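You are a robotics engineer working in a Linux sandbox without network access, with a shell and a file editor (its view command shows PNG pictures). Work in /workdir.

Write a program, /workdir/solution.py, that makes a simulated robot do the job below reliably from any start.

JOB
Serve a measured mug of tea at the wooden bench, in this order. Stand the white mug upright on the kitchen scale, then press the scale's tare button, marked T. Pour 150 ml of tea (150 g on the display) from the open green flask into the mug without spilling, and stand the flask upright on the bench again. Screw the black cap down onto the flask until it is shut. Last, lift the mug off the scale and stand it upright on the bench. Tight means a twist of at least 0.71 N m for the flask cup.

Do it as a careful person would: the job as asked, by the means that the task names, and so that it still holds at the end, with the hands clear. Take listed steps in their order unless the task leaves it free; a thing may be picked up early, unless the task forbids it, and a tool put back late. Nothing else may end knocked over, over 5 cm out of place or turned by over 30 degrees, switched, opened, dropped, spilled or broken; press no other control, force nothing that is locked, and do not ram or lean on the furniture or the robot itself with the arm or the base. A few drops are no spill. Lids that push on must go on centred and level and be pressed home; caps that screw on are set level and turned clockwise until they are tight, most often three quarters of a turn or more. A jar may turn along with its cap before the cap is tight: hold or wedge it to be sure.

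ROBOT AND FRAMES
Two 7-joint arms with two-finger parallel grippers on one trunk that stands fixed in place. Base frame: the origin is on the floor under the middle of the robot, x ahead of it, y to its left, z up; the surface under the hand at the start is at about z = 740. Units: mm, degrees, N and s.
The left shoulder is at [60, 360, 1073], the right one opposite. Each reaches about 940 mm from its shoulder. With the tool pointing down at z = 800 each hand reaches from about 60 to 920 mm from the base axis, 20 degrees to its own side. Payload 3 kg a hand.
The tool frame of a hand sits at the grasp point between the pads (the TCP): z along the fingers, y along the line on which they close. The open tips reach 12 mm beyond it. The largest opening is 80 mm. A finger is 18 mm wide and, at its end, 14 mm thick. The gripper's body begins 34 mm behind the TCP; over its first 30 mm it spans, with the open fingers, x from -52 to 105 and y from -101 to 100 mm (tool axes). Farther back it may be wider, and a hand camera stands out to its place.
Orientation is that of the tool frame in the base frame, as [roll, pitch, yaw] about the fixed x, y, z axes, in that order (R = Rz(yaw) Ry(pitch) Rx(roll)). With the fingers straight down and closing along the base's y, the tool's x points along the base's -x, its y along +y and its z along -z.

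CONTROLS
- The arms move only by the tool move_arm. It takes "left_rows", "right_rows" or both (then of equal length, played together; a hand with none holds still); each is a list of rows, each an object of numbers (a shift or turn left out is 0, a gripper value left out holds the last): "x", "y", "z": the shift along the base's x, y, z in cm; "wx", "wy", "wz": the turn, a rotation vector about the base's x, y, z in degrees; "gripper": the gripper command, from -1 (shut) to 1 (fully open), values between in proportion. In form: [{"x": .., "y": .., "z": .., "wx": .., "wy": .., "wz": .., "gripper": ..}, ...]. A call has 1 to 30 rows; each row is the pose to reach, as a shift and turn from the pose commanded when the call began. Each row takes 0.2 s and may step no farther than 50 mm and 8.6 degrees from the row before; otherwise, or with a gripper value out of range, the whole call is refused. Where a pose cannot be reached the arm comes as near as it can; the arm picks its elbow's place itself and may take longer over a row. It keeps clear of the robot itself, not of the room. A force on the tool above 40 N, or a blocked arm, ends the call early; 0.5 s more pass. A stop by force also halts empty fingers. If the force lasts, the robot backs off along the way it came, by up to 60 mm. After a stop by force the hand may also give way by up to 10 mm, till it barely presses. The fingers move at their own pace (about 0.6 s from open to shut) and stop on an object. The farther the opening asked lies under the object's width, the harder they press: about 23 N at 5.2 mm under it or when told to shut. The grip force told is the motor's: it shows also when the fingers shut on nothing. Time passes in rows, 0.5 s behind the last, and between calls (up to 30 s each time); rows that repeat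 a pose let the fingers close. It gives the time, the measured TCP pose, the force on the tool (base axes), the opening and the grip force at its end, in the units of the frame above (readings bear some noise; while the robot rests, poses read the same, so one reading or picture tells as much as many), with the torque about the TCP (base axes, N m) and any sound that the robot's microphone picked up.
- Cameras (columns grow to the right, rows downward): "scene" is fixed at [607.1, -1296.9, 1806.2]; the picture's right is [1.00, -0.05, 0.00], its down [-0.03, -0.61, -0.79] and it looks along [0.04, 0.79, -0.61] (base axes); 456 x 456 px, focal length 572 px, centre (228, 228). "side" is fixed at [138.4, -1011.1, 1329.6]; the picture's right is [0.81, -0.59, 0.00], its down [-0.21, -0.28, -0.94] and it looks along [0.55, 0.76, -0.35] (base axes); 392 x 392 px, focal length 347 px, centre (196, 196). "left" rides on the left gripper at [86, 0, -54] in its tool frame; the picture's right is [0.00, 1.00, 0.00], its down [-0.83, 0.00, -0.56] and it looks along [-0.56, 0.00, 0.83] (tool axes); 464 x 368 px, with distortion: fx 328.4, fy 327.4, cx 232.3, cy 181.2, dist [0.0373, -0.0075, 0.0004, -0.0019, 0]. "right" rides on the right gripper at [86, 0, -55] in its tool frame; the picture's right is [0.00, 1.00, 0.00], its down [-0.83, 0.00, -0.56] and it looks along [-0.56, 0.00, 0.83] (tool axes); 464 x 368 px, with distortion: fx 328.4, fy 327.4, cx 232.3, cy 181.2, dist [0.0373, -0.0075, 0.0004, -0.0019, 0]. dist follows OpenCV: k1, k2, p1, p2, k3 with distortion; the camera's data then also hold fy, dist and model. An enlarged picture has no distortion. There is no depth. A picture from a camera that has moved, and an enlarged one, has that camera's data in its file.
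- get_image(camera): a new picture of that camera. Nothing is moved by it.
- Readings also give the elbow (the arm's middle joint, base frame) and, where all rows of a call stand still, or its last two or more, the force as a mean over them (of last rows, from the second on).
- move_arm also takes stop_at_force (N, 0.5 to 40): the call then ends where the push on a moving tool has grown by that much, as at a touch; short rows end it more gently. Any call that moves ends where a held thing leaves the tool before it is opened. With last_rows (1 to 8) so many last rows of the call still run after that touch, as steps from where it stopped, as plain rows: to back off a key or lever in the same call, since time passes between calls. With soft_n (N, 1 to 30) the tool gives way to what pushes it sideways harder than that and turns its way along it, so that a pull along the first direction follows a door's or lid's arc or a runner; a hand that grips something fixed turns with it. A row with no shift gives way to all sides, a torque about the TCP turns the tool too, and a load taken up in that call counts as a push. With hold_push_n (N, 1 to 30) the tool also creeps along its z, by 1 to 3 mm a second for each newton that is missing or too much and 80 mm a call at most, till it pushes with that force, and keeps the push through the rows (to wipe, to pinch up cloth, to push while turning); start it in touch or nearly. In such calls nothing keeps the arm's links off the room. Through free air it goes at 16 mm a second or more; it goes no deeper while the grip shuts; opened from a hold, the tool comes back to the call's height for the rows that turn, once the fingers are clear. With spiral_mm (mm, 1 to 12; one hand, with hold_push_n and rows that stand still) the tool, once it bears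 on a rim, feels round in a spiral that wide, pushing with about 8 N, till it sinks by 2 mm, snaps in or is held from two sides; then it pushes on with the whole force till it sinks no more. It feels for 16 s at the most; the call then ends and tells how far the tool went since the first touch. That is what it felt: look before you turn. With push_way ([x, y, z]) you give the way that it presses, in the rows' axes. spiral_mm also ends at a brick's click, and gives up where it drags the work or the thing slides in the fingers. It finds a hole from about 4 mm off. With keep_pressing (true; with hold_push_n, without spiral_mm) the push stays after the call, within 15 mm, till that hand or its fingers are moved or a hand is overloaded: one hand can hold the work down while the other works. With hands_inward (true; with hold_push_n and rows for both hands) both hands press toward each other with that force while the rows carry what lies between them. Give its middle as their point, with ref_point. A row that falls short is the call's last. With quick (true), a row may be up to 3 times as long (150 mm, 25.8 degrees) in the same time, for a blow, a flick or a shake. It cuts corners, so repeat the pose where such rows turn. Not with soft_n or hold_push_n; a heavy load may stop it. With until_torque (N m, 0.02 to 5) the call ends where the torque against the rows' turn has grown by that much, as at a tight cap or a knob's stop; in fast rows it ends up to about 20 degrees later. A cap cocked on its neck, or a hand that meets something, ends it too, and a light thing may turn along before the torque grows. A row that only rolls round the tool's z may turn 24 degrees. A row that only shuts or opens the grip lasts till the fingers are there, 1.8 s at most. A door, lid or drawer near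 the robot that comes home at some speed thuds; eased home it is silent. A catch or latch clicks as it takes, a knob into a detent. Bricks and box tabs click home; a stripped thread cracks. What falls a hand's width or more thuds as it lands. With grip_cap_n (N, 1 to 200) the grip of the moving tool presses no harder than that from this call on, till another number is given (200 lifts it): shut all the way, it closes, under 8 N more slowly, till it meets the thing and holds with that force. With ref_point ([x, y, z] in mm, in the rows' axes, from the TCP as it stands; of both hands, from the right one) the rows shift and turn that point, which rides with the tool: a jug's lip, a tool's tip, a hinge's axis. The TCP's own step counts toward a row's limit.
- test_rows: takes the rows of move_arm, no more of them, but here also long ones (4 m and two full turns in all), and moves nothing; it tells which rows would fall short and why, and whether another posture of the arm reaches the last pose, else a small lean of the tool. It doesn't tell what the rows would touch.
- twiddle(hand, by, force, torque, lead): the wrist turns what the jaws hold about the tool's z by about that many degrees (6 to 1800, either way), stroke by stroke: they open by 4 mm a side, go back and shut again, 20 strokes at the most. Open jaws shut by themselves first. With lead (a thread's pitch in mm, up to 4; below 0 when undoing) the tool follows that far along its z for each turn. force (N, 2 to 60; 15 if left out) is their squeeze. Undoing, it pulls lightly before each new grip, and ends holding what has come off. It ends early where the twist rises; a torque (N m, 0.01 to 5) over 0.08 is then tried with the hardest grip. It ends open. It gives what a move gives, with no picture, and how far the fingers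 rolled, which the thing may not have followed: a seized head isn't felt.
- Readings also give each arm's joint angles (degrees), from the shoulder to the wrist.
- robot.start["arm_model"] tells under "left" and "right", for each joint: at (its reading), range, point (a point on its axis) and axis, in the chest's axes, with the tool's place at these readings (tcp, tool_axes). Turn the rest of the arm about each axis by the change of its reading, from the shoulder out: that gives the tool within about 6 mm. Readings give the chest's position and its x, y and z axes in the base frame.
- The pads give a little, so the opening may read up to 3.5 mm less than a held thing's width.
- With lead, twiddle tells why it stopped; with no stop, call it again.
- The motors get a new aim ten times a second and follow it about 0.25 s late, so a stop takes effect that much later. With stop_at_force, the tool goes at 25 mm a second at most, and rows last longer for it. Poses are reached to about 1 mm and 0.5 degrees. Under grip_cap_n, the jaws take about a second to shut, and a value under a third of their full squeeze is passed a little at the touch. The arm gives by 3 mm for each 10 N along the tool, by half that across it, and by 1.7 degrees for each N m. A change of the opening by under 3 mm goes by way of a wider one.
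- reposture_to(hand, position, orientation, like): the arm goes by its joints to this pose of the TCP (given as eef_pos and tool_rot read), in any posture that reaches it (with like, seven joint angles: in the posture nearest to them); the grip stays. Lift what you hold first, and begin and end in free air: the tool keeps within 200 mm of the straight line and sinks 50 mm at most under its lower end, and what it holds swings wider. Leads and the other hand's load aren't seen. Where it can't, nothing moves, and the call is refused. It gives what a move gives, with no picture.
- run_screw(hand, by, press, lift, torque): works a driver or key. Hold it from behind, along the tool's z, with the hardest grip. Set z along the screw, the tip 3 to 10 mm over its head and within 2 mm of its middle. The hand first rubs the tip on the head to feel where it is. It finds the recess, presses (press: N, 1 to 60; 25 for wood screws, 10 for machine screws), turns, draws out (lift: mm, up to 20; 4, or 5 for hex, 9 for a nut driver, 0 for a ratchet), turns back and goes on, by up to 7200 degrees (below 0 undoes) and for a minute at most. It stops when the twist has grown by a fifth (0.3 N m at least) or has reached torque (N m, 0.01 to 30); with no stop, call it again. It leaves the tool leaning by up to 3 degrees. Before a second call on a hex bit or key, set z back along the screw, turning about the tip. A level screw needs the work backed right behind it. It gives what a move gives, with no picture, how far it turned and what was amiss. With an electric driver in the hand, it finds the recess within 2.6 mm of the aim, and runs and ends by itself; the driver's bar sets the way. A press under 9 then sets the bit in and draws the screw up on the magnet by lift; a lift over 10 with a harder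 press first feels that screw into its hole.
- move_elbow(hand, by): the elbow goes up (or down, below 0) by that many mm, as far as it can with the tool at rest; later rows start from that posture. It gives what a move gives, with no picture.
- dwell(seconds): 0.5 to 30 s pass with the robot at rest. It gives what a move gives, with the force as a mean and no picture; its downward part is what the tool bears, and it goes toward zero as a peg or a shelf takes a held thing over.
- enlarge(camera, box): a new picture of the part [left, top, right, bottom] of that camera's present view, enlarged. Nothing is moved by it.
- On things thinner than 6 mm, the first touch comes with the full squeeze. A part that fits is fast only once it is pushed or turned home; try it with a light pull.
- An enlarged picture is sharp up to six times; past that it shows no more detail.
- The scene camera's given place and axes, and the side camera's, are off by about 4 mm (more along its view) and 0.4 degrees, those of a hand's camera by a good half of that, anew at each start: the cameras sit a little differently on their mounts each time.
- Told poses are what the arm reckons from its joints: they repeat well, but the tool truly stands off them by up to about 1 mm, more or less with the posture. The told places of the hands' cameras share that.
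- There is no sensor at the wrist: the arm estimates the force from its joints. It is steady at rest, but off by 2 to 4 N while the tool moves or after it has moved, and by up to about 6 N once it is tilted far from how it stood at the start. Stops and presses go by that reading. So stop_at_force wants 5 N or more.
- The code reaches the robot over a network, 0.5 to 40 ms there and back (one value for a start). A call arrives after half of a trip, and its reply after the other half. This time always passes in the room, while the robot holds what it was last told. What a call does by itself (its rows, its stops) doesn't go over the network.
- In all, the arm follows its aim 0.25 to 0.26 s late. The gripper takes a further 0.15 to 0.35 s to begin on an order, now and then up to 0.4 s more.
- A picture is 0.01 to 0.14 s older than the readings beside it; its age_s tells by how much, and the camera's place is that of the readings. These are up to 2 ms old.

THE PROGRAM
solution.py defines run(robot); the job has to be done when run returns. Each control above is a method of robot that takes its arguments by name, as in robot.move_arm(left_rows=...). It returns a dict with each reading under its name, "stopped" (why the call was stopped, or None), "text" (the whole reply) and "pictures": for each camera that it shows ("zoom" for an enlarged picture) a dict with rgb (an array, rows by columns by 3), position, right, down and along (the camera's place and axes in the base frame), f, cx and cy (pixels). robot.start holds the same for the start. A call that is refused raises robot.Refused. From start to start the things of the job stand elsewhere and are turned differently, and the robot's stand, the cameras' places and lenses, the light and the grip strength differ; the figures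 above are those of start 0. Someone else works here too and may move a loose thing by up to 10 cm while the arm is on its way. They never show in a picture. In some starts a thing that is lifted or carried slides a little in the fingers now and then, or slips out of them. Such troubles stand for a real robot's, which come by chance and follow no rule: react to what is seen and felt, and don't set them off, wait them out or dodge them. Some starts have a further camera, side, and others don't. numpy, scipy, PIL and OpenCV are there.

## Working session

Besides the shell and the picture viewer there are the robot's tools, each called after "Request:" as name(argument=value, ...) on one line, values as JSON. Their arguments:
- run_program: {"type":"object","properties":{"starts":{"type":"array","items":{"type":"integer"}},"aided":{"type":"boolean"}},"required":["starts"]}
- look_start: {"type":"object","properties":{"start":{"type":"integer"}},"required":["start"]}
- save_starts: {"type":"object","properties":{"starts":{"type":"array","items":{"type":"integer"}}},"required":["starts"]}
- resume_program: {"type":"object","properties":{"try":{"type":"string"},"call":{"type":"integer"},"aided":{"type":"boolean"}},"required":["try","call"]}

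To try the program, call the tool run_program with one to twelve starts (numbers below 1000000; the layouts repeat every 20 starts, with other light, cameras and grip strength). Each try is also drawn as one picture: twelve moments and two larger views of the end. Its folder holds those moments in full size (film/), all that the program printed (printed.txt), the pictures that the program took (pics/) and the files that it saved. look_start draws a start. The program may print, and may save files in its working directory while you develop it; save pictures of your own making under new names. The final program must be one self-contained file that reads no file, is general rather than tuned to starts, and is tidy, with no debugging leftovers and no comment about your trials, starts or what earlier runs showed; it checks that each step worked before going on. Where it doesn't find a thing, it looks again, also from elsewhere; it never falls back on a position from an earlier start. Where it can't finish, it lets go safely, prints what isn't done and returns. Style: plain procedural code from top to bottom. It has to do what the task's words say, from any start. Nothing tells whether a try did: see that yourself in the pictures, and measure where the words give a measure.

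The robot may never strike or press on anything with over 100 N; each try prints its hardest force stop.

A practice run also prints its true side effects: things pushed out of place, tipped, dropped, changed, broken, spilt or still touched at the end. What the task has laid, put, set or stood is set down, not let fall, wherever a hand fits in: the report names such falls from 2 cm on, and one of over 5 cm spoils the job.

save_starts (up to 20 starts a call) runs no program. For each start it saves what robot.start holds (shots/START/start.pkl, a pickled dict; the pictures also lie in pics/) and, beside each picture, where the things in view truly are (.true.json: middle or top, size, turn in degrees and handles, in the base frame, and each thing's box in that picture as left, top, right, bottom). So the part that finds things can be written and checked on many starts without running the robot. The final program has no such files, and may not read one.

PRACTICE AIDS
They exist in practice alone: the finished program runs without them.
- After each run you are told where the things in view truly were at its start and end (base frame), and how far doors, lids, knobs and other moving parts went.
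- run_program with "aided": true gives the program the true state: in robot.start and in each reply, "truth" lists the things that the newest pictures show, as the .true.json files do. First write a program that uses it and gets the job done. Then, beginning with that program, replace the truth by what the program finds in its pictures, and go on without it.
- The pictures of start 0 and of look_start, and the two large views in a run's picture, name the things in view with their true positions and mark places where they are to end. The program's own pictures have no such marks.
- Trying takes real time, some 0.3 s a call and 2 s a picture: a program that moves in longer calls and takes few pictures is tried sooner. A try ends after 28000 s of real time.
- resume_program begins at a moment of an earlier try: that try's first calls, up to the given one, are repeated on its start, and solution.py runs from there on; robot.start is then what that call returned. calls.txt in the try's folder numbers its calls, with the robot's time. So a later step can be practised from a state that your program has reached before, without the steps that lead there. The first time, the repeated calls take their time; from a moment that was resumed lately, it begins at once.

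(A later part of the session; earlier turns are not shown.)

```bash
cd /workdir && cat src/e_job.py
```

```text
# ---------------------------------------------------------------- handling

def take(robot, hand, name, pose, widths, squeeze=200):
    """Ease the open fingers round the thing and shut them; the opening tells whether it is there."""
    if glide(robot, hand, pose, step=5, stop_at_force=8) and np.linalg.norm(pose_of(hand)[0] - pose[0]) > 4:
        raise Trouble('the fingers met the %s on their way in' % name)
    width = grip(robot, hand, -1, squeeze)
    if not widths[0] < width < widths[1]:
        raise Trouble('the grip on the %s is %.0f mm wide' % (name, width))


def lift(robot, hand, name, pose, by):
    held.update(hand=hand, name=name, home=pose, foot=world[name], slide=0)
    move(robot, hand, above(pose, by), step=12)
    check_load(robot)


def set_down(robot, pose, foot):
    """Lower the held thing until it stands, let go and draw the fingers clear."""
    hand, height = held['hand'], np.inf
    while height - pose_of(hand)[0][2] > 4 and pose_of(hand)[0][2] > pose[0][2] + 3:
        height = pose_of(hand)[0][2]
        if not glide(robot, hand, above(pose, -10), step=3, stop_at_force=6):
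            raise Trouble('nothing bears the ' + held['name'])
    world[held['name']] = foot
    held.clear()
    let_go(robot, hand)


def put_away(robot):
    """Stand the held thing right below the hand or, where there is no room, where it was taken."""
    hand, name, home, foot = (held[key] for key in ('hand', 'name', 'home', 'foot'))
    place, turn = pose_of(hand)
    below = place + (turn * home[1].inv()).apply(foot - home[0])
    if below[2] < BENCH + 70 and spot_room(below[None], (name, 'handle')) > 38:
        set_down(robot, above((place, turn), BENCH - below[2]), np.r_[below[:2], BENCH])
        return
    glide_on(robot, hand, above((place, turn), 70 if name == 'cap' else held['slide'] + 10), step=12)
    travel(robot, hand, above(home, held['slide'] + 35), step=18, turn=4)
    set_down(robot, home, foot)


def let_go(robot, hand):
    astride = hand == 'right' and not is_level(hand) and state['right_grip_width'] < 40
    grip(robot, hand, ASTRIDE if astride else 1)
    glide_on(robot, hand, back(pose_of(hand), 80), step=14)


def carry_mug(robot, spots):
    """Pinch the mug's wall with the right hand and stand the mug on the best of the spots."""
    heading, side, lean, goal, goal_heading = plan_mug(*spots)
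    travel(robot, 'right', back(rim_pose(world['mug'], heading, side, lean), 95), gripper=1)
    picture = see(robot, 'right')
    confirm(picture, 'mug')
    if world['mug'][2] == BENCH:
        find_handle([picture], world['mug'])
    if abs(wrap(world['handle'] - heading - 90 * side)) < 35:
        raise Trouble('the handle is in the way')
    move(robot, 'right', back(rim_pose(world['mug'], heading, side, lean), 54), step=15, gripper=ASTRIDE)
    confirm(see(robot, 'right'), 'mug')
    pinch, put = rim_pose(world['mug'], heading, side, lean), rim_pose(goal, goal_heading, side, lean)
    move(robot, 'right', back(pinch, 48))
    take(robot, 'right', 'mug', pinch, (2, 12))
    rise, legs = PAN + 18 - world['mug'][2], int(apart(goal, world['mug']) / 90) + 1
    start, end = above(pinch, rise), above(put, PAN + 18 - goal[2])
    lift(robot, 'right', 'mug', pinch, rise)
    for leg in range(legs):
        move(robot, 'right', above(between(start, end, (leg + 1) / legs), held['slide']), step=18, turn=4)
        check_load(robot)
    set_down(robot, put, goal)
    world['handle'] += goal_heading - heading
    grip(robot, 'right', 1)
    confirm(see(robot, 'right'), 'mug')


def grip_flask(robot, hand, height):
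    """Close level fingers round the standing flask, looking again as they near it."""
    heading = plan_body_grip(hand, height)
    swing(robot, hand, ready(hand), LEVEL_POSTURE)
    travel(robot, hand, back(body_pose(world['flask'], heading, height), 100), gripper=1)
    confirm(see(robot, hand), 'flask')
    move(robot, hand, back(body_pose(world['flask'], heading, height), 55), step=15, within=1)
    confirm(see(robot, hand), 'flask')
    pose = body_pose(world['flask'], heading, height)
    move(robot, hand, back(pose, 45), within=0.6)
    take(robot, hand, 'flask', pose, (70, 78))
    return pose


def stand_flask(robot):
    foot, heading = plan_stand()
    pose = body_pose(foot, heading, POUR_GRIP)
    travel(robot, 'left', above(pose, 45 + held['slide']), step=18, turn=3)
    set_down(robot, pose, foot)
    locate(see(robot, 'left'), 'flask')
    park(robot, 'left')


def watch_display(robot):
    """Aim the right camera at the scale, see that the mug is on it, and return what the display shows."""
    for attempt in range(3):
        travel(robot, 'right', plan_watch(attempt), gripper=1)
        picture = see(robot, 'right')
        confirm(picture, 'scale')
        confirm(picture, 'mug')
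        if not is_on_pan():
            raise Trouble('the mug is off the pan')
        world['display box'] = (np.tile(project(picture, on_scale(DISPLAY)), 2) + [-60, -48, 60, 48]).astype(int).tolist()
        grams = read_display(robot)
        if grams is not None:
            return grams
    raise Trouble('the display cannot be read')


def steady_reading(robot):
    grams = None
    for _ in range(6):
        call(robot.dwell, seconds=0.5)
        before, grams = grams, read_display(robot)
        if grams is not None and grams == before:
            return grams
    raise Trouble('the display does not settle')


def tip_of_flask():
    return np.degrees(np.arccos(np.clip(pose_of('left')[1].apply([1, 0, 0])[2], -1, 1)))


def run_tea(robot, style, tip, grams):
    """Tip the flask on in small steps so that the flow eases off toward the portion. Returns the last tip."""
    goal, most = (PORTION - 3, 0.3) if grams > PORTION / 2 else (PORTION + 3, 0.8)
    clock, rate, step, unread = state['clock'], 0.0, 0.0, 0
    while grams + 0.7 * rate < goal and unread < 2:
        wanted = np.clip((goal - grams) / 4 - 2, 2, 10)
        step = np.clip(0.5 * (np.cbrt(wanted) - np.cbrt(rate)) + 0.023 * wanted - 0.4 * step, -1, most)
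        step = 0 if unread else 1.5 if grams < 2 else step
        if tip > 110:
            raise Trouble('the flask is empty at %d g' % grams)
        glide_on(robot, 'left', pour_pose(tip + step, *style), start=pour_pose(tip, *style))
        tip += step
        reading = read_display(robot)
        unread = unread + 1 if reading is None else 0
        if not unread:
            rate = 0.45 * rate + 0.55 * max(reading - grams, 0) / (state['clock'] - clock)
            grams, clock = reading, state['clock']
    return tip


def take_cap(robot):
    turn = tool(plan_cap())
    travel(robot, 'left', (world['cap'] + 136 * UP, turn))
    confirm(see(robot, 'left'), 'cap')
    move(robot, 'left', (world['cap'] + 90 * UP, turn), step=15, within=1)
    confirm(see(robot, 'left'), 'cap')
    pose = world['cap'] + CAP_GRIP * UP, turn
    move(robot, 'left', above(pose, 45), within=0.6)
    take(robot, 'left', 'cap', pose, (64, 77), GENTLE)
    lift(robot, 'left', 'cap', pose, 30)


def screw_on(robot, turn):
    """Lower the cap over the neck, by where it is seen to sit in the fingers, and start it on its thread."""
    foot = world['flask'] + (SHUT + 4) * UP
    travel(robot, 'left', (foot + (CAP_GRIP + 70) * UP, turn), step=22, within=1)
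    grip(robot, 'left', -1)
    check_load(robot)
    place = pose_of('left')[0]
    near = place + turn.apply(grid(range(-12, 13, 2), [0], range(CAP_GRIP - 6, CAP_GRIP + 21, 2)))
    seat = place + foot - measure(see(robot, 'left'), 'cap', near, np.eye(3)), turn
    move(robot, 'left', above(seat, 58), step=6, within=0.5)
    glide(robot, 'left', above(seat, -6), step=4, stop_at_force=7)
    if pose_of('left')[0][2] > seat[0][2] + 25:
        call(robot.move_arm, left_rows=[{}] * 4, hold_push_n=10, spiral_mm=5)
    call(robot.move_arm, left_rows=[{}] * 6, hold_push_n=10)
    if pose_of('left')[0][2] > seat[0][2] + 12 or state['left_grip_width'] < 60:
        raise Trouble('the cap does not go over the neck')
    held.clear()
    world['cap'] = foot
    call(robot.move_arm, left_rows=[{'wz': 8.0 * k} for k in range(1, 6)], hold_push_n=8)
    call(robot.move_arm, left_rows=[{'wz': -8.0 * k} for k in range(1, 21)], hold_push_n=8, until_torque=TIGHT)


def tighten(robot):
    """Turn the cap on until the twist rises, and again with a fresh grip until it turns no farther."""
    for _ in range(5):
        reply = call(robot.twiddle, hand='left', by=720, force=23, torque=TIGHT, lead=3)
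        if not 70 < state['right_grip_width'] < 78:
            raise Trouble('the flask has left the right hand')
        if reply['stopped'] and 'torque' not in reply['stopped']:
            raise Trouble('the turning was stopped: ' + reply['stopped'])
        if reply['stopped'] and abs(reply['fingers rolled']) < 20:
            return
    raise Trouble('the cap does not get tight')


# ---------------------------------------------------------------- the steps

def first_look(robot):
    find_bench(look_down(robot, (0, 0)))
    survey(robot)


def mug_on_scale(robot):
    if not is_on_pan():
        carry_mug(robot, pan_spots())
    if watch_display(robot) < 50:
        raise Trouble('the scale does not bear the mug')


def tare(robot):
    if not is_on_pan():
        carry_mug(robot, pan_spots())
    watch_display(robot)
    heading, lean = plan_press()
    press = button_pose(heading, lean)
    travel(robot, 'right', above(press, 40), gripper=-1)
    move(robot, 'right', above(press, 12), step=10, within=1)
    glide(robot, 'right', above(press, -7), step=2, stop_at_force=6)
    move(robot, 'right', above(press, 60))
    watch_display(robot)
    if abs(steady_reading(robot)) > 1:
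        raise Trouble('the display is not at zero')
    park(robot, 'right')


def pour(robot):
    if world.get('tea', 0) >= ENOUGH:
        return
    if not is_on_pan():
        carry_mug(robot, pan_spots())
        park(robot, 'right')
    survey(robot, 'flask', 'cap')
    lift(robot, 'left', 'flask', grip_flask(robot, 'left', POUR_GRIP), 45)
    style = plan_pour()
    travel(robot, 'left', pour_pose(0, *style), step=18, turn=3)
    world['flask'] = pose_of('left')[0] - POUR_GRIP * UP
    check_load(robot)
    grams = watch_display(robot)
    tip = 60
    try:
        for angle in (20, 40, tip):
            move(robot, 'left', pour_pose(angle, *style), step=15, turn=4)
            check_load(robot)
        for _ in range(5):
            if grams >= ENOUGH:
                break
            move(robot, 'left', pour_pose(tip, *style), turn=0.7)
            tip = run_tea(robot, style, tip, grams) - 1.5
            move(robot, 'left', pour_pose(tip - 4, *style))
            grams = steady_reading(robot)
            print('POURED', grams, tip)
    finally:
        for angle in (50, 25, 0):
            if held and angle < tip_of_flask():
                glide(robot, 'left', pour_pose(angle, *style), step=15, turn=4)
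    world['tea'] = steady_reading(robot)
    check_load(robot)
    park(robot, 'right')
    stand_flask(robot)
    if world['tea'] < ENOUGH:
        raise Trouble('the mug holds %d g' % world['tea'])


def close_flask(robot):
    survey(robot, 'flask', 'cap')
    if body_costs('right', world['flask'], np.arange(0, 91, 15.0), HOLD_GRIP)[0].min() > 30:
        lift(robot, 'left', 'flask', grip_flask(robot, 'left', POUR_GRIP), 45)
        stand_flask(robot)
    grip_flask(robot, 'right', HOLD_GRIP)
    turn = tool(bearing(world['flask'] - shoulder('left')))
    travel(robot, 'left', (world['flask'] + (MOUTH + 75) * UP, turn), gripper=1)
    if is_capped():
        confirm(see(robot, 'left'), 'cap')
        take(robot, 'left', 'cap', (world['cap'] + CAP_GRIP * UP, turn), (64, 77))
    else:
        confirm(see(robot, 'left'), 'neck')
        take_cap(robot)
        screw_on(robot, turn)
    tighten(robot)
    let_go(robot, 'left')
    foot = measure(see(robot, 'left'), 'cap', world['cap'] + grid(*[range(-8, 9, 2)] * 3), np.eye(3))
    print('CAP', foot - world['flask'])
    if abs(foot[2] - BENCH - SHUT) > 5:
        raise Trouble('the cap is not down')
    let_go(robot, 'right')
    park(robot, 'left')
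    park(robot, 'right')


def mug_on_bench(robot):
    if world['mug'][2] > BENCH:
        carry_mug(robot, bench_spots())
    park(robot, 'right')
    survey(robot, 'mug')
    if world['mug'][2] > BENCH or off_scale(world['mug'][None]) < 40:
        raise Trouble('the mug is not clear of the scale')


def clear_hands(robot):
    """Set down what is held, draw the fingers away from whatever they are at, and bring the hands up."""
    if held:
        put_away(robot)
    for hand in HANDS:
        place = pose_of(hand)[0]
        if place[2] < BENCH + 300 and any(apart(place, world[name]) < 70 for name in SHAPE if name in world):
            let_go(robot, hand)
    for hand in HANDS:
        park(robot, hand)


def run(robot):
    state.update(robot.start)
    steps = [(first_look, 'find the things'), (mug_on_scale, 'stand the mug on the scale'), (tare, 'tare the scale'),
             (pour, 'pour the tea'), (close_flask, 'screw the cap on'), (mug_on_bench, 'stand the mug on the bench')]
    for number, (step, aim) in enumerate(steps):
        for attempt in range(6):
            try:
                if attempt:
                    clear_hands(robot)
                    survey(robot)
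                step(robot)
                break
            except (Trouble, robot.Refused) as trouble:
                print('While trying to %s: %s.' % (aim, trouble))
        else:
            try:
                clear_hands(robot)
            except (Trouble, robot.Refused) as trouble:
                print('While letting go: %s.' % trouble)
            print('Not done: %s.' % '; '.join(aim for _, aim in steps[number:]))
            return
    print('Done: %d g of tea served, flask shut.' % world['tea'])
```

```bash
cd /workdir && cat src/z_dbg.py; echo ------; cat tests/quarter.py; echo ------; cat t19.py; echo -----; cat ed.py lg.sh ins.sh seg.sh; echo ----
```

```text
# ================= development wrapper
import pickle, sys as _sys, time as _time
LOGF = open('log.txt', 'w'); TRUTH = globals().get('TRUTH', {}); _PICS = []; _LAST = {}
_KEY = {'mug': 'mug', 'flask': 'vacuum flask', 'cap': 'flask cup'}
class _Spy:
    def __init__(s, r): s._r = r; s.start = r.start; s.Refused = r.Refused; s.n = 0; s.note(r.start)
    def note(s, r):
        T = {t['name']: t for t in r.get('truth', [])}; TRUTH.update(T); return T
    def __getattr__(s, name):
        f = getattr(s._r, name)
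        def g(**kw):
            fr = _sys._getframe(1); st = []
            while fr and fr.f_code.co_name not in ('_run', 'run'):
                if fr.f_code.co_name not in ('call', 'glide', 'glide_on', 'see', 'g', '<lambda>', '<listcomp>', '<dictcomp>'): st.append(fr.f_code.co_name)
                fr = fr.f_back
            r = f(**kw); s.n += 1; T = s.note(r); where = '/'.join(st[::-1])
            if name in ('get_image', 'enlarge'):
                _PICS.append(dict(n=s.n, pic=list(r['pictures'].values())[0] if name == 'get_image' or s.n % 4 == 0 else None, cam=kw['camera'], kind=name, where=where, truth=T, world=dict(world), shift=dict(mounts), held=[held['hand']] if held else [], load=dict(held),
                                  state={k: v for k, v in state.items() if k.startswith(HANDS)}))
                if name == 'get_image': LOGF.write('%d pic %s %s\n' % (s.n, kw['camera'], where))
            else:
                h = kw.get('hand') or ('left' if 'left_rows' in kw else 'right'); fm = lambda v: ','.join('%.0f' % a for a in v)
                line = '%d %.0fs %s %s p=%s F=%s w=%.1f q=%s' % (s.n, r['clock'], where, h[0], fm(r[h + '_eef_pos']), fm(r[h + '_wrist_force']), r[h + '_grip_width'], fm(r[h + '_joint angles']))
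                if load_of(h) and _KEY[load_of(h)] in T:
                    t = T[_KEY[load_of(h)]]; R = Rotation.from_euler('xyz', r[h + '_tool_rot'], degrees=True)
                    line += ' IN=%s tilt=%s' % (fm(R.inv().apply(np.array(t['centre']) - r[h + '_eef_pos'])), t.get('tilt'))
                for k, v in r.items():
                    if v and (k in ('stopped', 'heard') or not (k.startswith(('left_', 'right_', 'chest')) or 'joints allow' in k or k in ('text', 'clock', 'truth', 'pictures'))): line += ' [%s: %s]' % (k, str(v)[:150])
                line += ''.join(' {%s}' % l for l in r['text'].splitlines() if ':' not in l and l.strip())
                LOGF.write(line + '\n')
            for k, n in list(_KEY.items()) + [('scale', 'kitchen scale pan')]:
                if n in T:
                    p = np.array(T[n].get('centre', T[n].get('top')), float)
                    if k in _LAST and k != held.get('name') and np.linalg.norm(p - _LAST[k]) > 4: LOGF.write('   JUMP %s %s -> %s yaw %s tilt %s\n' % (k, _LAST[k], p, T[n].get('yaw'), T[n].get('tilt')))
                    _LAST[k] = p
            LOGF.flush(); return r
        return g
def _true(name):
    k = {'neck': 'flask'}.get(name, name); t = TRUTH.get(_KEY.get(k, 'kitchen scale pan'))
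    if not t: return np.full(3, np.nan)
    p = np.array(t.get('centre', t.get('top')), float) - [0, 0, {'mug': 47, 'flask': 126, 'cap': 33}.get(k, 0)]
    return p - 19 * toward(t['yaw']) if k == 'mug' else p
_measure, _search = measure, search; _S = {}
def search(pictures, name, feet, turns=(0,)):
    r = _search(pictures, name, feet, turns); _S[name] = r[0]
    if name == 'handle': LOGF.write('   HANDLE %s true %s s=%.2f\n' % (r[2], TRUTH.get('mug', {}).get('yaw'), r[0]))
    elif len(pictures) > 1: LOGF.write('   FIND %s s=%.2f %s e=%.0f\n' % (name, r[0], r[1], apart(r[1], _true(name))))
    return r
def measure(picture, name, feet, ways):
    try: f = _measure(picture, name, feet, ways)
    except Trouble: LOGF.write('   MEASURE %s failed s=%.2f\n' % (name, _S[name])); raise
    LOGF.write('   MEASURE %s s=%.2f %s e=%s\n' % (name, _S[name], f.round(1), (f - _true(name)).round(1))); return f
_check = check_load; _see = see
def check_load(robot):
    g = {}
    def tr(frame, event, arg):
        if frame.f_code is not _check.__code__: return None
        def loc(frame, event, arg):
            if 'scores' in frame.f_locals: g.update(frame.f_locals)
            return loc
        return loc
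    _sys.settrace(tr)
    try: _check(robot)
    finally:
        _sys.settrace(None)
        if g: LOGF.write('   LOAD %s s=%.2f %s\n' % (g['name'], g['scores'].max(), g['offsets'][g['scores'].argmax()]))
_read = read_display
def read_display(robot):
    g = _read(robot); LOGF.write('   read %s tip %.1f t %.1f\n' % (g, np.degrees(np.arccos(np.clip(pose_of("left")[1].as_matrix()[2, 0], -1, 1))), state['clock'])); return g
_run = run
def run(robot):
    import builtins
    def pr(*a):
        builtins.print(*a); LOGF.write('PRINT ' + ' '.join(map(str, a)) + '\n')
    globals()['print'] = pr
    try: _run(_Spy(robot))
    finally: pickle.dump(_PICS, open('pics.pkl', 'wb')); LOGF.close()
------

def turn_cap(robot):
    first, spot, second = plan_quarter_turn()
    lying = not world['cap opening'][2]
    print('plan', first, spot, second, lying)
    for part in (0.5, 1):
        glide_on(robot, 'left', (pose_of('left')[0], tool(part * first)), turn=8.4)
    travel(robot, 'left', back(cap_pose(world['cap'], first, 28, lying), 110))
    see(robot, 'left')
    move(robot, 'left', back(cap_pose(world['cap'], first, 28, lying), 60), step=15, within=1)
    see(robot, 'left')
    pick = cap_pose(world['cap'], first, 28, lying)
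    take(robot, 'left', 'cap', pick, (64, 77), GENTLE)
    held.update(hand='left', name='cap', home=pick, foot=world['cap'], slide=0)
    for pose in quarter_turn(first, spot, second, lying):
        move(robot, 'left', pose, step=18, turn=6)
    put = cap_pose(spot, second, -62, lying)
    set_down(robot, put, spot)
    world['cap opening'] = (put[1] * pick[1].inv()).apply(world['cap opening']).round(6)
    park(robot, 'left')

FLIP = True
def run(robot):
    state.update(robot.start)
    first_look(robot)
    world['cap opening'] = -UP
    for k in range(4):
        if k == 1 and FLIP: world['cap opening'] = -world['cap opening']
        try: turn_cap(robot)
        except Trouble as t:
            print('While', t); clear_hands(robot); look_down(robot, (0, 0)); print(TRUTH['flask cup']); return
        look_down(robot, (0, 0))
        t = TRUTH['flask cup']; print(k, world['cap'], world['cap opening'], t)
        world['cap'] = np.r_[t['centre'][:2], BENCH]
        if t['tilt'] < 5: world['cap opening'] = -UP
        if t['tilt'] > 175: world['cap opening'] = UP
        for h, e in ((20, 50), (-40, 60)):
            travel(robot, 'left', view(world['cap'] + 35 * UP, h, e, 240)); see(robot, 'left')
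        park(robot, 'left')
------
from pt import *
from m1 import sheet,lab
import cv2
G['SHAPE']['cup']=((34,5),(37.3,65)); G['BORE']['cup']=29
exec('''
def end_on(picture, foot, end):
    """The picture turned so that a cap at the foot seems to stand at the origin, with the given end on top."""
    turn = Rotation.align_vectors([UP], [end])[0]
    middle = foot + (33 if end[2] else 36) * UP
    return reframe(picture, (middle, Rotation.identity()), (33 * UP, turn)), turn

def lay_of_cap(pictures, foot, offsets, ends):
    best = [(0, foot, -UP, "none")]
    for end in ends:
        views = [end_on(picture, foot, end) for picture in pictures]
        turn = views[0][1]
        for shape, opening in (('cap', -end), ('cup', end)):
            score, place, _ = search([v for v, _ in views], shape, turn.apply(offsets))
            best.append((score, foot + turn.inv().apply(place), opening, shape))
    return sorted(best, key=lambda b: -b[0])
''',G)
def get(it):
    G['mounts'].update(it['shift']); p=pic_of(it); p['colour']['cup']=p['colour']['cap']; return p
def cases():
    L=list(items('runs/020*'))+[it for it in items('runs/016_start4[17]') if it['n']>125]+[it for it in items('runs/015_start41') if it['n']>203 and not it['held']]+[it for it in items('runs/019*') if 'take_cap' in it['where'] and not it['held'] or 'close_flask/survey' in it['where']]
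    return [it for it in L if it['cam']=='left' and 'flask cup' in it['truth'] and it['truth']['flask cup']['centre'][2]<780]
def truth(it):
    t=it['truth']['flask cup']; return np.r_[t['centre'][:2],740.],t['tilt'],t['yaw']+90
def desc(b): return '%s %.2f %s'%(b[3],b[0],'U' if b[2][2]>.5 else 'D' if b[2][2]<-.5 else '%d'%G['bearing'](b[2]))
if __name__=='__main__':
    UP=G['UP']; ims=[]
    for it in cases():
        p=get(it); foot,tilt,ax=truth(it); d=np.linalg.norm(p['position']-foot); t0=time.time()
        off=G['grid'](*[range(-12,13,2)]*2,[0])
        B=G['lay_of_cap']([p],foot+[1,1,0],off,[UP]+list(G['toward'](np.arange(0,360,10.))))
        b=B[0]; kind=lambda b:round(b[2][2]); tk={0:-1,1:0,2:1}[round(tilt/90)]
        other=next(x for x in B if kind(x)!=kind(b)); up=next(x for x in B if kind(x)==-1)
        ok=kind(b)==tk and (tk or abs((G['bearing'](b[2])-ax+90)%180-90)<16)
        print(it['run'],it['n'],'d=%d'%d,'true',tilt,int(ax)%180,'|',desc(b),(b[1]-foot)[:2],'|',desc(other),'| up %.2f'%up[0],'' if ok else '<<<','%.1f'%(time.time()-t0))
-----
def sub(f,*pairs):
    s=open('/workdir/src/'+f).read()
    for a,b in zip(pairs[::2],pairs[1::2]):
        assert s.count(a)==1,(f,a,s.count(a)); s=s.replace(a,b)
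    open('/workdir/src/'+f,'w').write(s)
def redo(f,name,text):
    import re
    s=open('/workdir/src/'+f).read()
    m=re.search(r'^def '+name+r'\(.*?(?=^\n\n|\Z)',s,re.S|re.M); assert m,name
    open('/workdir/src/'+f,'w').write(s[:m.start()]+text.lstrip('\n')+s[m.end():])
for d in "$@"; do echo "== $d"; grep -a "JUMP\|{\|While\|Not done\|out of reach\|MISS" $d/log.txt | cut -c1-210; grep -a "read\|POURED" $d/log.txt | awk '/POURED/{printf "[%s] ",$3; next} $2!="'"'0g'"'" && $4>70 {gsub(/[g'"'"']/,"",$2); printf "%s@%s ",$2,$4}' | cut -c1-600; echo; grep -a "IN=" $d/log.txt | sed 's/^\([0-9]*\) [0-9]*s \([a-z_]*\).*IN=\([^ ]*\) tilt=\([0-9.]*\).*/\2 \3 \1/' | awk '{split($2,a,","); if($1!=p||(a[1]-x)^2+(a[2]-y)^2+(a[3]-z)^2>6){printf "%s%s#%s ",($1!=p?"| ":""),$2,$3; x=a[1];y=a[2];z=a[3]} p=$1}'; echo; done
for d in "$@"; do echo "== $d"; grep -a "JUMP\|{\|While\|Not done\|out of reach\|thud" $d/log.txt | sed 's/ q=[^ ]*//' | cut -c1-170 | head -12; grep -a "IN=" $d/log.txt | sed 's/^\([0-9]*\) [0-9]*s \([a-z_]*\)[^ ]* . p=[^,]*,[^,]*,\([0-9]*\).*IN=\([^ ]*\) tilt=\([0-9.]*\).*/\2 \4 \1 \5 \3/' | awk '{split($2,a,","); if($1!=p||(a[1]-x)^2+(a[2]-y)^2+(a[3]-z)^2>6){printf "%s%s#%s(t%s,z%s) ",($1!=p?"| ":""),$2,$3,$4,$5; x=a[1];y=a[2];z=a[3]} p=$1}'; echo; done
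echo "== $1"; grep -av "   read" runs/$1/log.txt | awk -v a=$2 -v b=$3 '$1+0>=a&&$1+0<=b{p=1} $1+0>b{p=0} p' | sed 's/the force on the tool changed.*/force/; s/safely.//; s/\[stopped in.*//' | cut -c1-${4:-190}
----
```

```bash
cd /workdir && ls runs; ls runs/020_start47 runs/020_start47/pics | head -50; cat t21.py; cat data.py pt.py; cat sim2.py; cat t18.py
```

```text
002_start0
003_start0
004_start3
005_start0
006_start0
007_start0
008_start0
009_start0
010_start20
011_start20
012_start20
013_start21
013_start22
013_start23
013_start24
013_start25
013_start26
013_start27
013_start28
014_start25
014_start26
014_start29
014_start30
015_start31
015_start32
015_start33
015_start34
015_start35
015_start36
015_start37
015_start38
015_start39
015_start40
015_start41
015_start42
016_start34
016_start36
016_start40
016_start41
016_start43
016_start44
016_start45
016_start46
016_start47
016_start48
017_start34
017_start36
017_start40
017_start41
017_start45
017_start47
018_start34
018_start36
018_start40
018_start43
019_start31
019_start36
019_start40
019_start41
019_start43
019_start47
020_start36
020_start41
020_start43
020_start47
runs/020_start47:
calls.txt
film
film.png
log.txt
pics
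pics.pkl
printed.txt
solution.py

runs/020_start47/pics:
000_left.json
000_left.png
000_right.json
000_right.png
000_scene.json
000_scene.png
000_side.json
000_side.png
003_left.json
003_left.png
004_right.json
004_right.png
005_left.json
005_left.png
006_right.json
006_right.png
012_left.json
012_left.png
015_left.json
015_left.png
032_left.json
032_left.png
033_right.json
033_right.png
036_left.json
036_left.png
038_left.json
038_left.png
045_left.json
045_left.png
049_left.json
049_left.png
066_left.json
066_left.png
067_right.json
067_right.png
070_left.json
070_left.png
072_left.json
from t19 import *
UP=G['UP']
for pat,lo in (('runs/020_start36',20),('runs/020_start43',20),('runs/020_start47',20),('runs/016_start41',129),('runs/016_start47',132),('runs/015_start41',203)):
    A=[it for it in items(pat)]
    for k,it in enumerate(A):
        if it['n']>lo and it['cam']=='left' and it['state']['left_eef_pos'][2]>1200 and k+1<len(A) and A[k+1]['cam']=='right':
            ps=[get(it),get(A[k+1])]; G['world'].update(it['world'])
            tr=[x for x in A[k:] if 'flask cup' in x['truth']]
            W=G['world']; G['hide_round'](ps,W['flask'],265); G['hide_round'](ps,W['mug'],95)
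            low,high=W['bench']; feet=G['grid'](range(low[0]-30,high[0],6),range(low[1],high[1],6),[740])
            sc=G['likeness'](ps,'cap',feet,0); f=feet[sc.argmax()]; s2=sc[G['apart'](feet,f)>70].max()
            B=G['lay_of_cap'](ps,f,G['grid'](*[range(-21,22,3)]*2,[0]),[UP]+list(G['toward'](np.arange(0,360,15.))))
            print(it['run'],it['n'],'up %.2f (else %.2f)'%(sc.max(),s2),f,desc(B[0]),B[0][1],'| true',truth(tr[0]) if tr else None)
import pickle,glob,numpy as np
def u(d): return np.array([np.cos(np.radians(d)),np.sin(np.radians(d)),0])
def truths(T):
    o={}
    if 'mug' in T:
        t=T['mug']; p=np.array(t['centre'])-19*u(t['yaw']); p[2]-=47; o['mug']=p; o['handle']=t['yaw']
    if 'vacuum flask' in T: o['flask']=np.array(T['vacuum flask']['centre'])-[0,0,126]
    if 'flask cup' in T: o['cap']=np.array(T['flask cup']['centre'])-[0,0,33]
    if 'kitchen scale pan' in T: o['scale']=np.array(T['kitchen scale pan']['top'])
    elif 'kitchen scale' in T: o['scale']=np.array(T['kitchen scale']['centre'])+[18,0,9]
    if 'side bench' in T: o['bench']=np.array(T['side bench']['top'])
    return o
def items(pat='runs/01[3-9]_*'):
    for d in sorted(glob.glob(pat)):
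        try: P=pickle.load(open(d+'/pics.pkl','rb'))
        except Exception: continue
        for it in P:
            if it.get('pic') is not None: it['run']=d[5:]; it['T']=truths(it['truth']); yield it
from data import *
import time,sys
G={}
def load():
    G.clear(); exec(''.join(open('src/'+f).read() for f in('a_head.py','b_arm.py','c_see.py','d_plan.py')),G)
load()
class Fake:
    def __init__(s,*its): s.its={it['cam']:it for it in its}
    def get_image(s,camera):
        it=s.its[camera]; G['state'].update({k:v for k,v in it['state'].items() if k.startswith(camera)}); return {'pictures':{camera:it['pic']},'text':'','stopped':None}
def pic_of(it): return G['see'](Fake(it),it['cam'])
np.set_printoptions(precision=2,suppress=True,linewidth=200)
from sim import *
import sim
def setup(s):
    L=layout(s); state.update(S0); z=lambda p,h=BENCH:np.r_[p,h].astype(float)
    world.update({'scale':z(L['pan'],PAN),'scale turn':0,'mug':z(L['pan'],PAN),'handle':L['handle'],'flask':z([560,90]),'cap':z(L['cap']),'bench':(L['bench']-[280,580],L['bench']+[280,580])})
    for h in HANDS: goto(h,lookout(h),DOWN_POSTURE)
for s in (0,1,6):
    setup(s); o=[]
    for a in [UP]+list(toward(np.arange(0,360,30.))):
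        world['cap opening']=a; t=time.time(); f,g,h=plan_quarter_turn(); o.append('%s%d>%d,%d,%d/%d:%d'%('U' if a[2] else '',bearing(a),f,g[0],g[1],h,LOG[-1]))
    print(s,world['cap'],' '.join(o),'%.1fs'%(time.time()-t))
from sim import *
import re,glob
state.update(S0)
print(state['arm_model']['left']['range'])
for f in sorted(glob.glob('runs/020*/log.txt')):
    print(f)
    for l in open(f):
        if 'turn_cap/set_down l' in l or 'take/grip' in l or 'PRINT plan' in l or 'let_go l' in l:
            m=re.search(r'q=(\S+)',l)
            if not m: print(l[:90].strip()); continue
            q=np.array(m.group(1).split(','),float); p=chain('left',q[None])[2][0]
            print('  ',l[:40],q,'elbow',p[3].round(),'wrist',p[4].round(),re.findall(r'hardest[^]]*',l))
```

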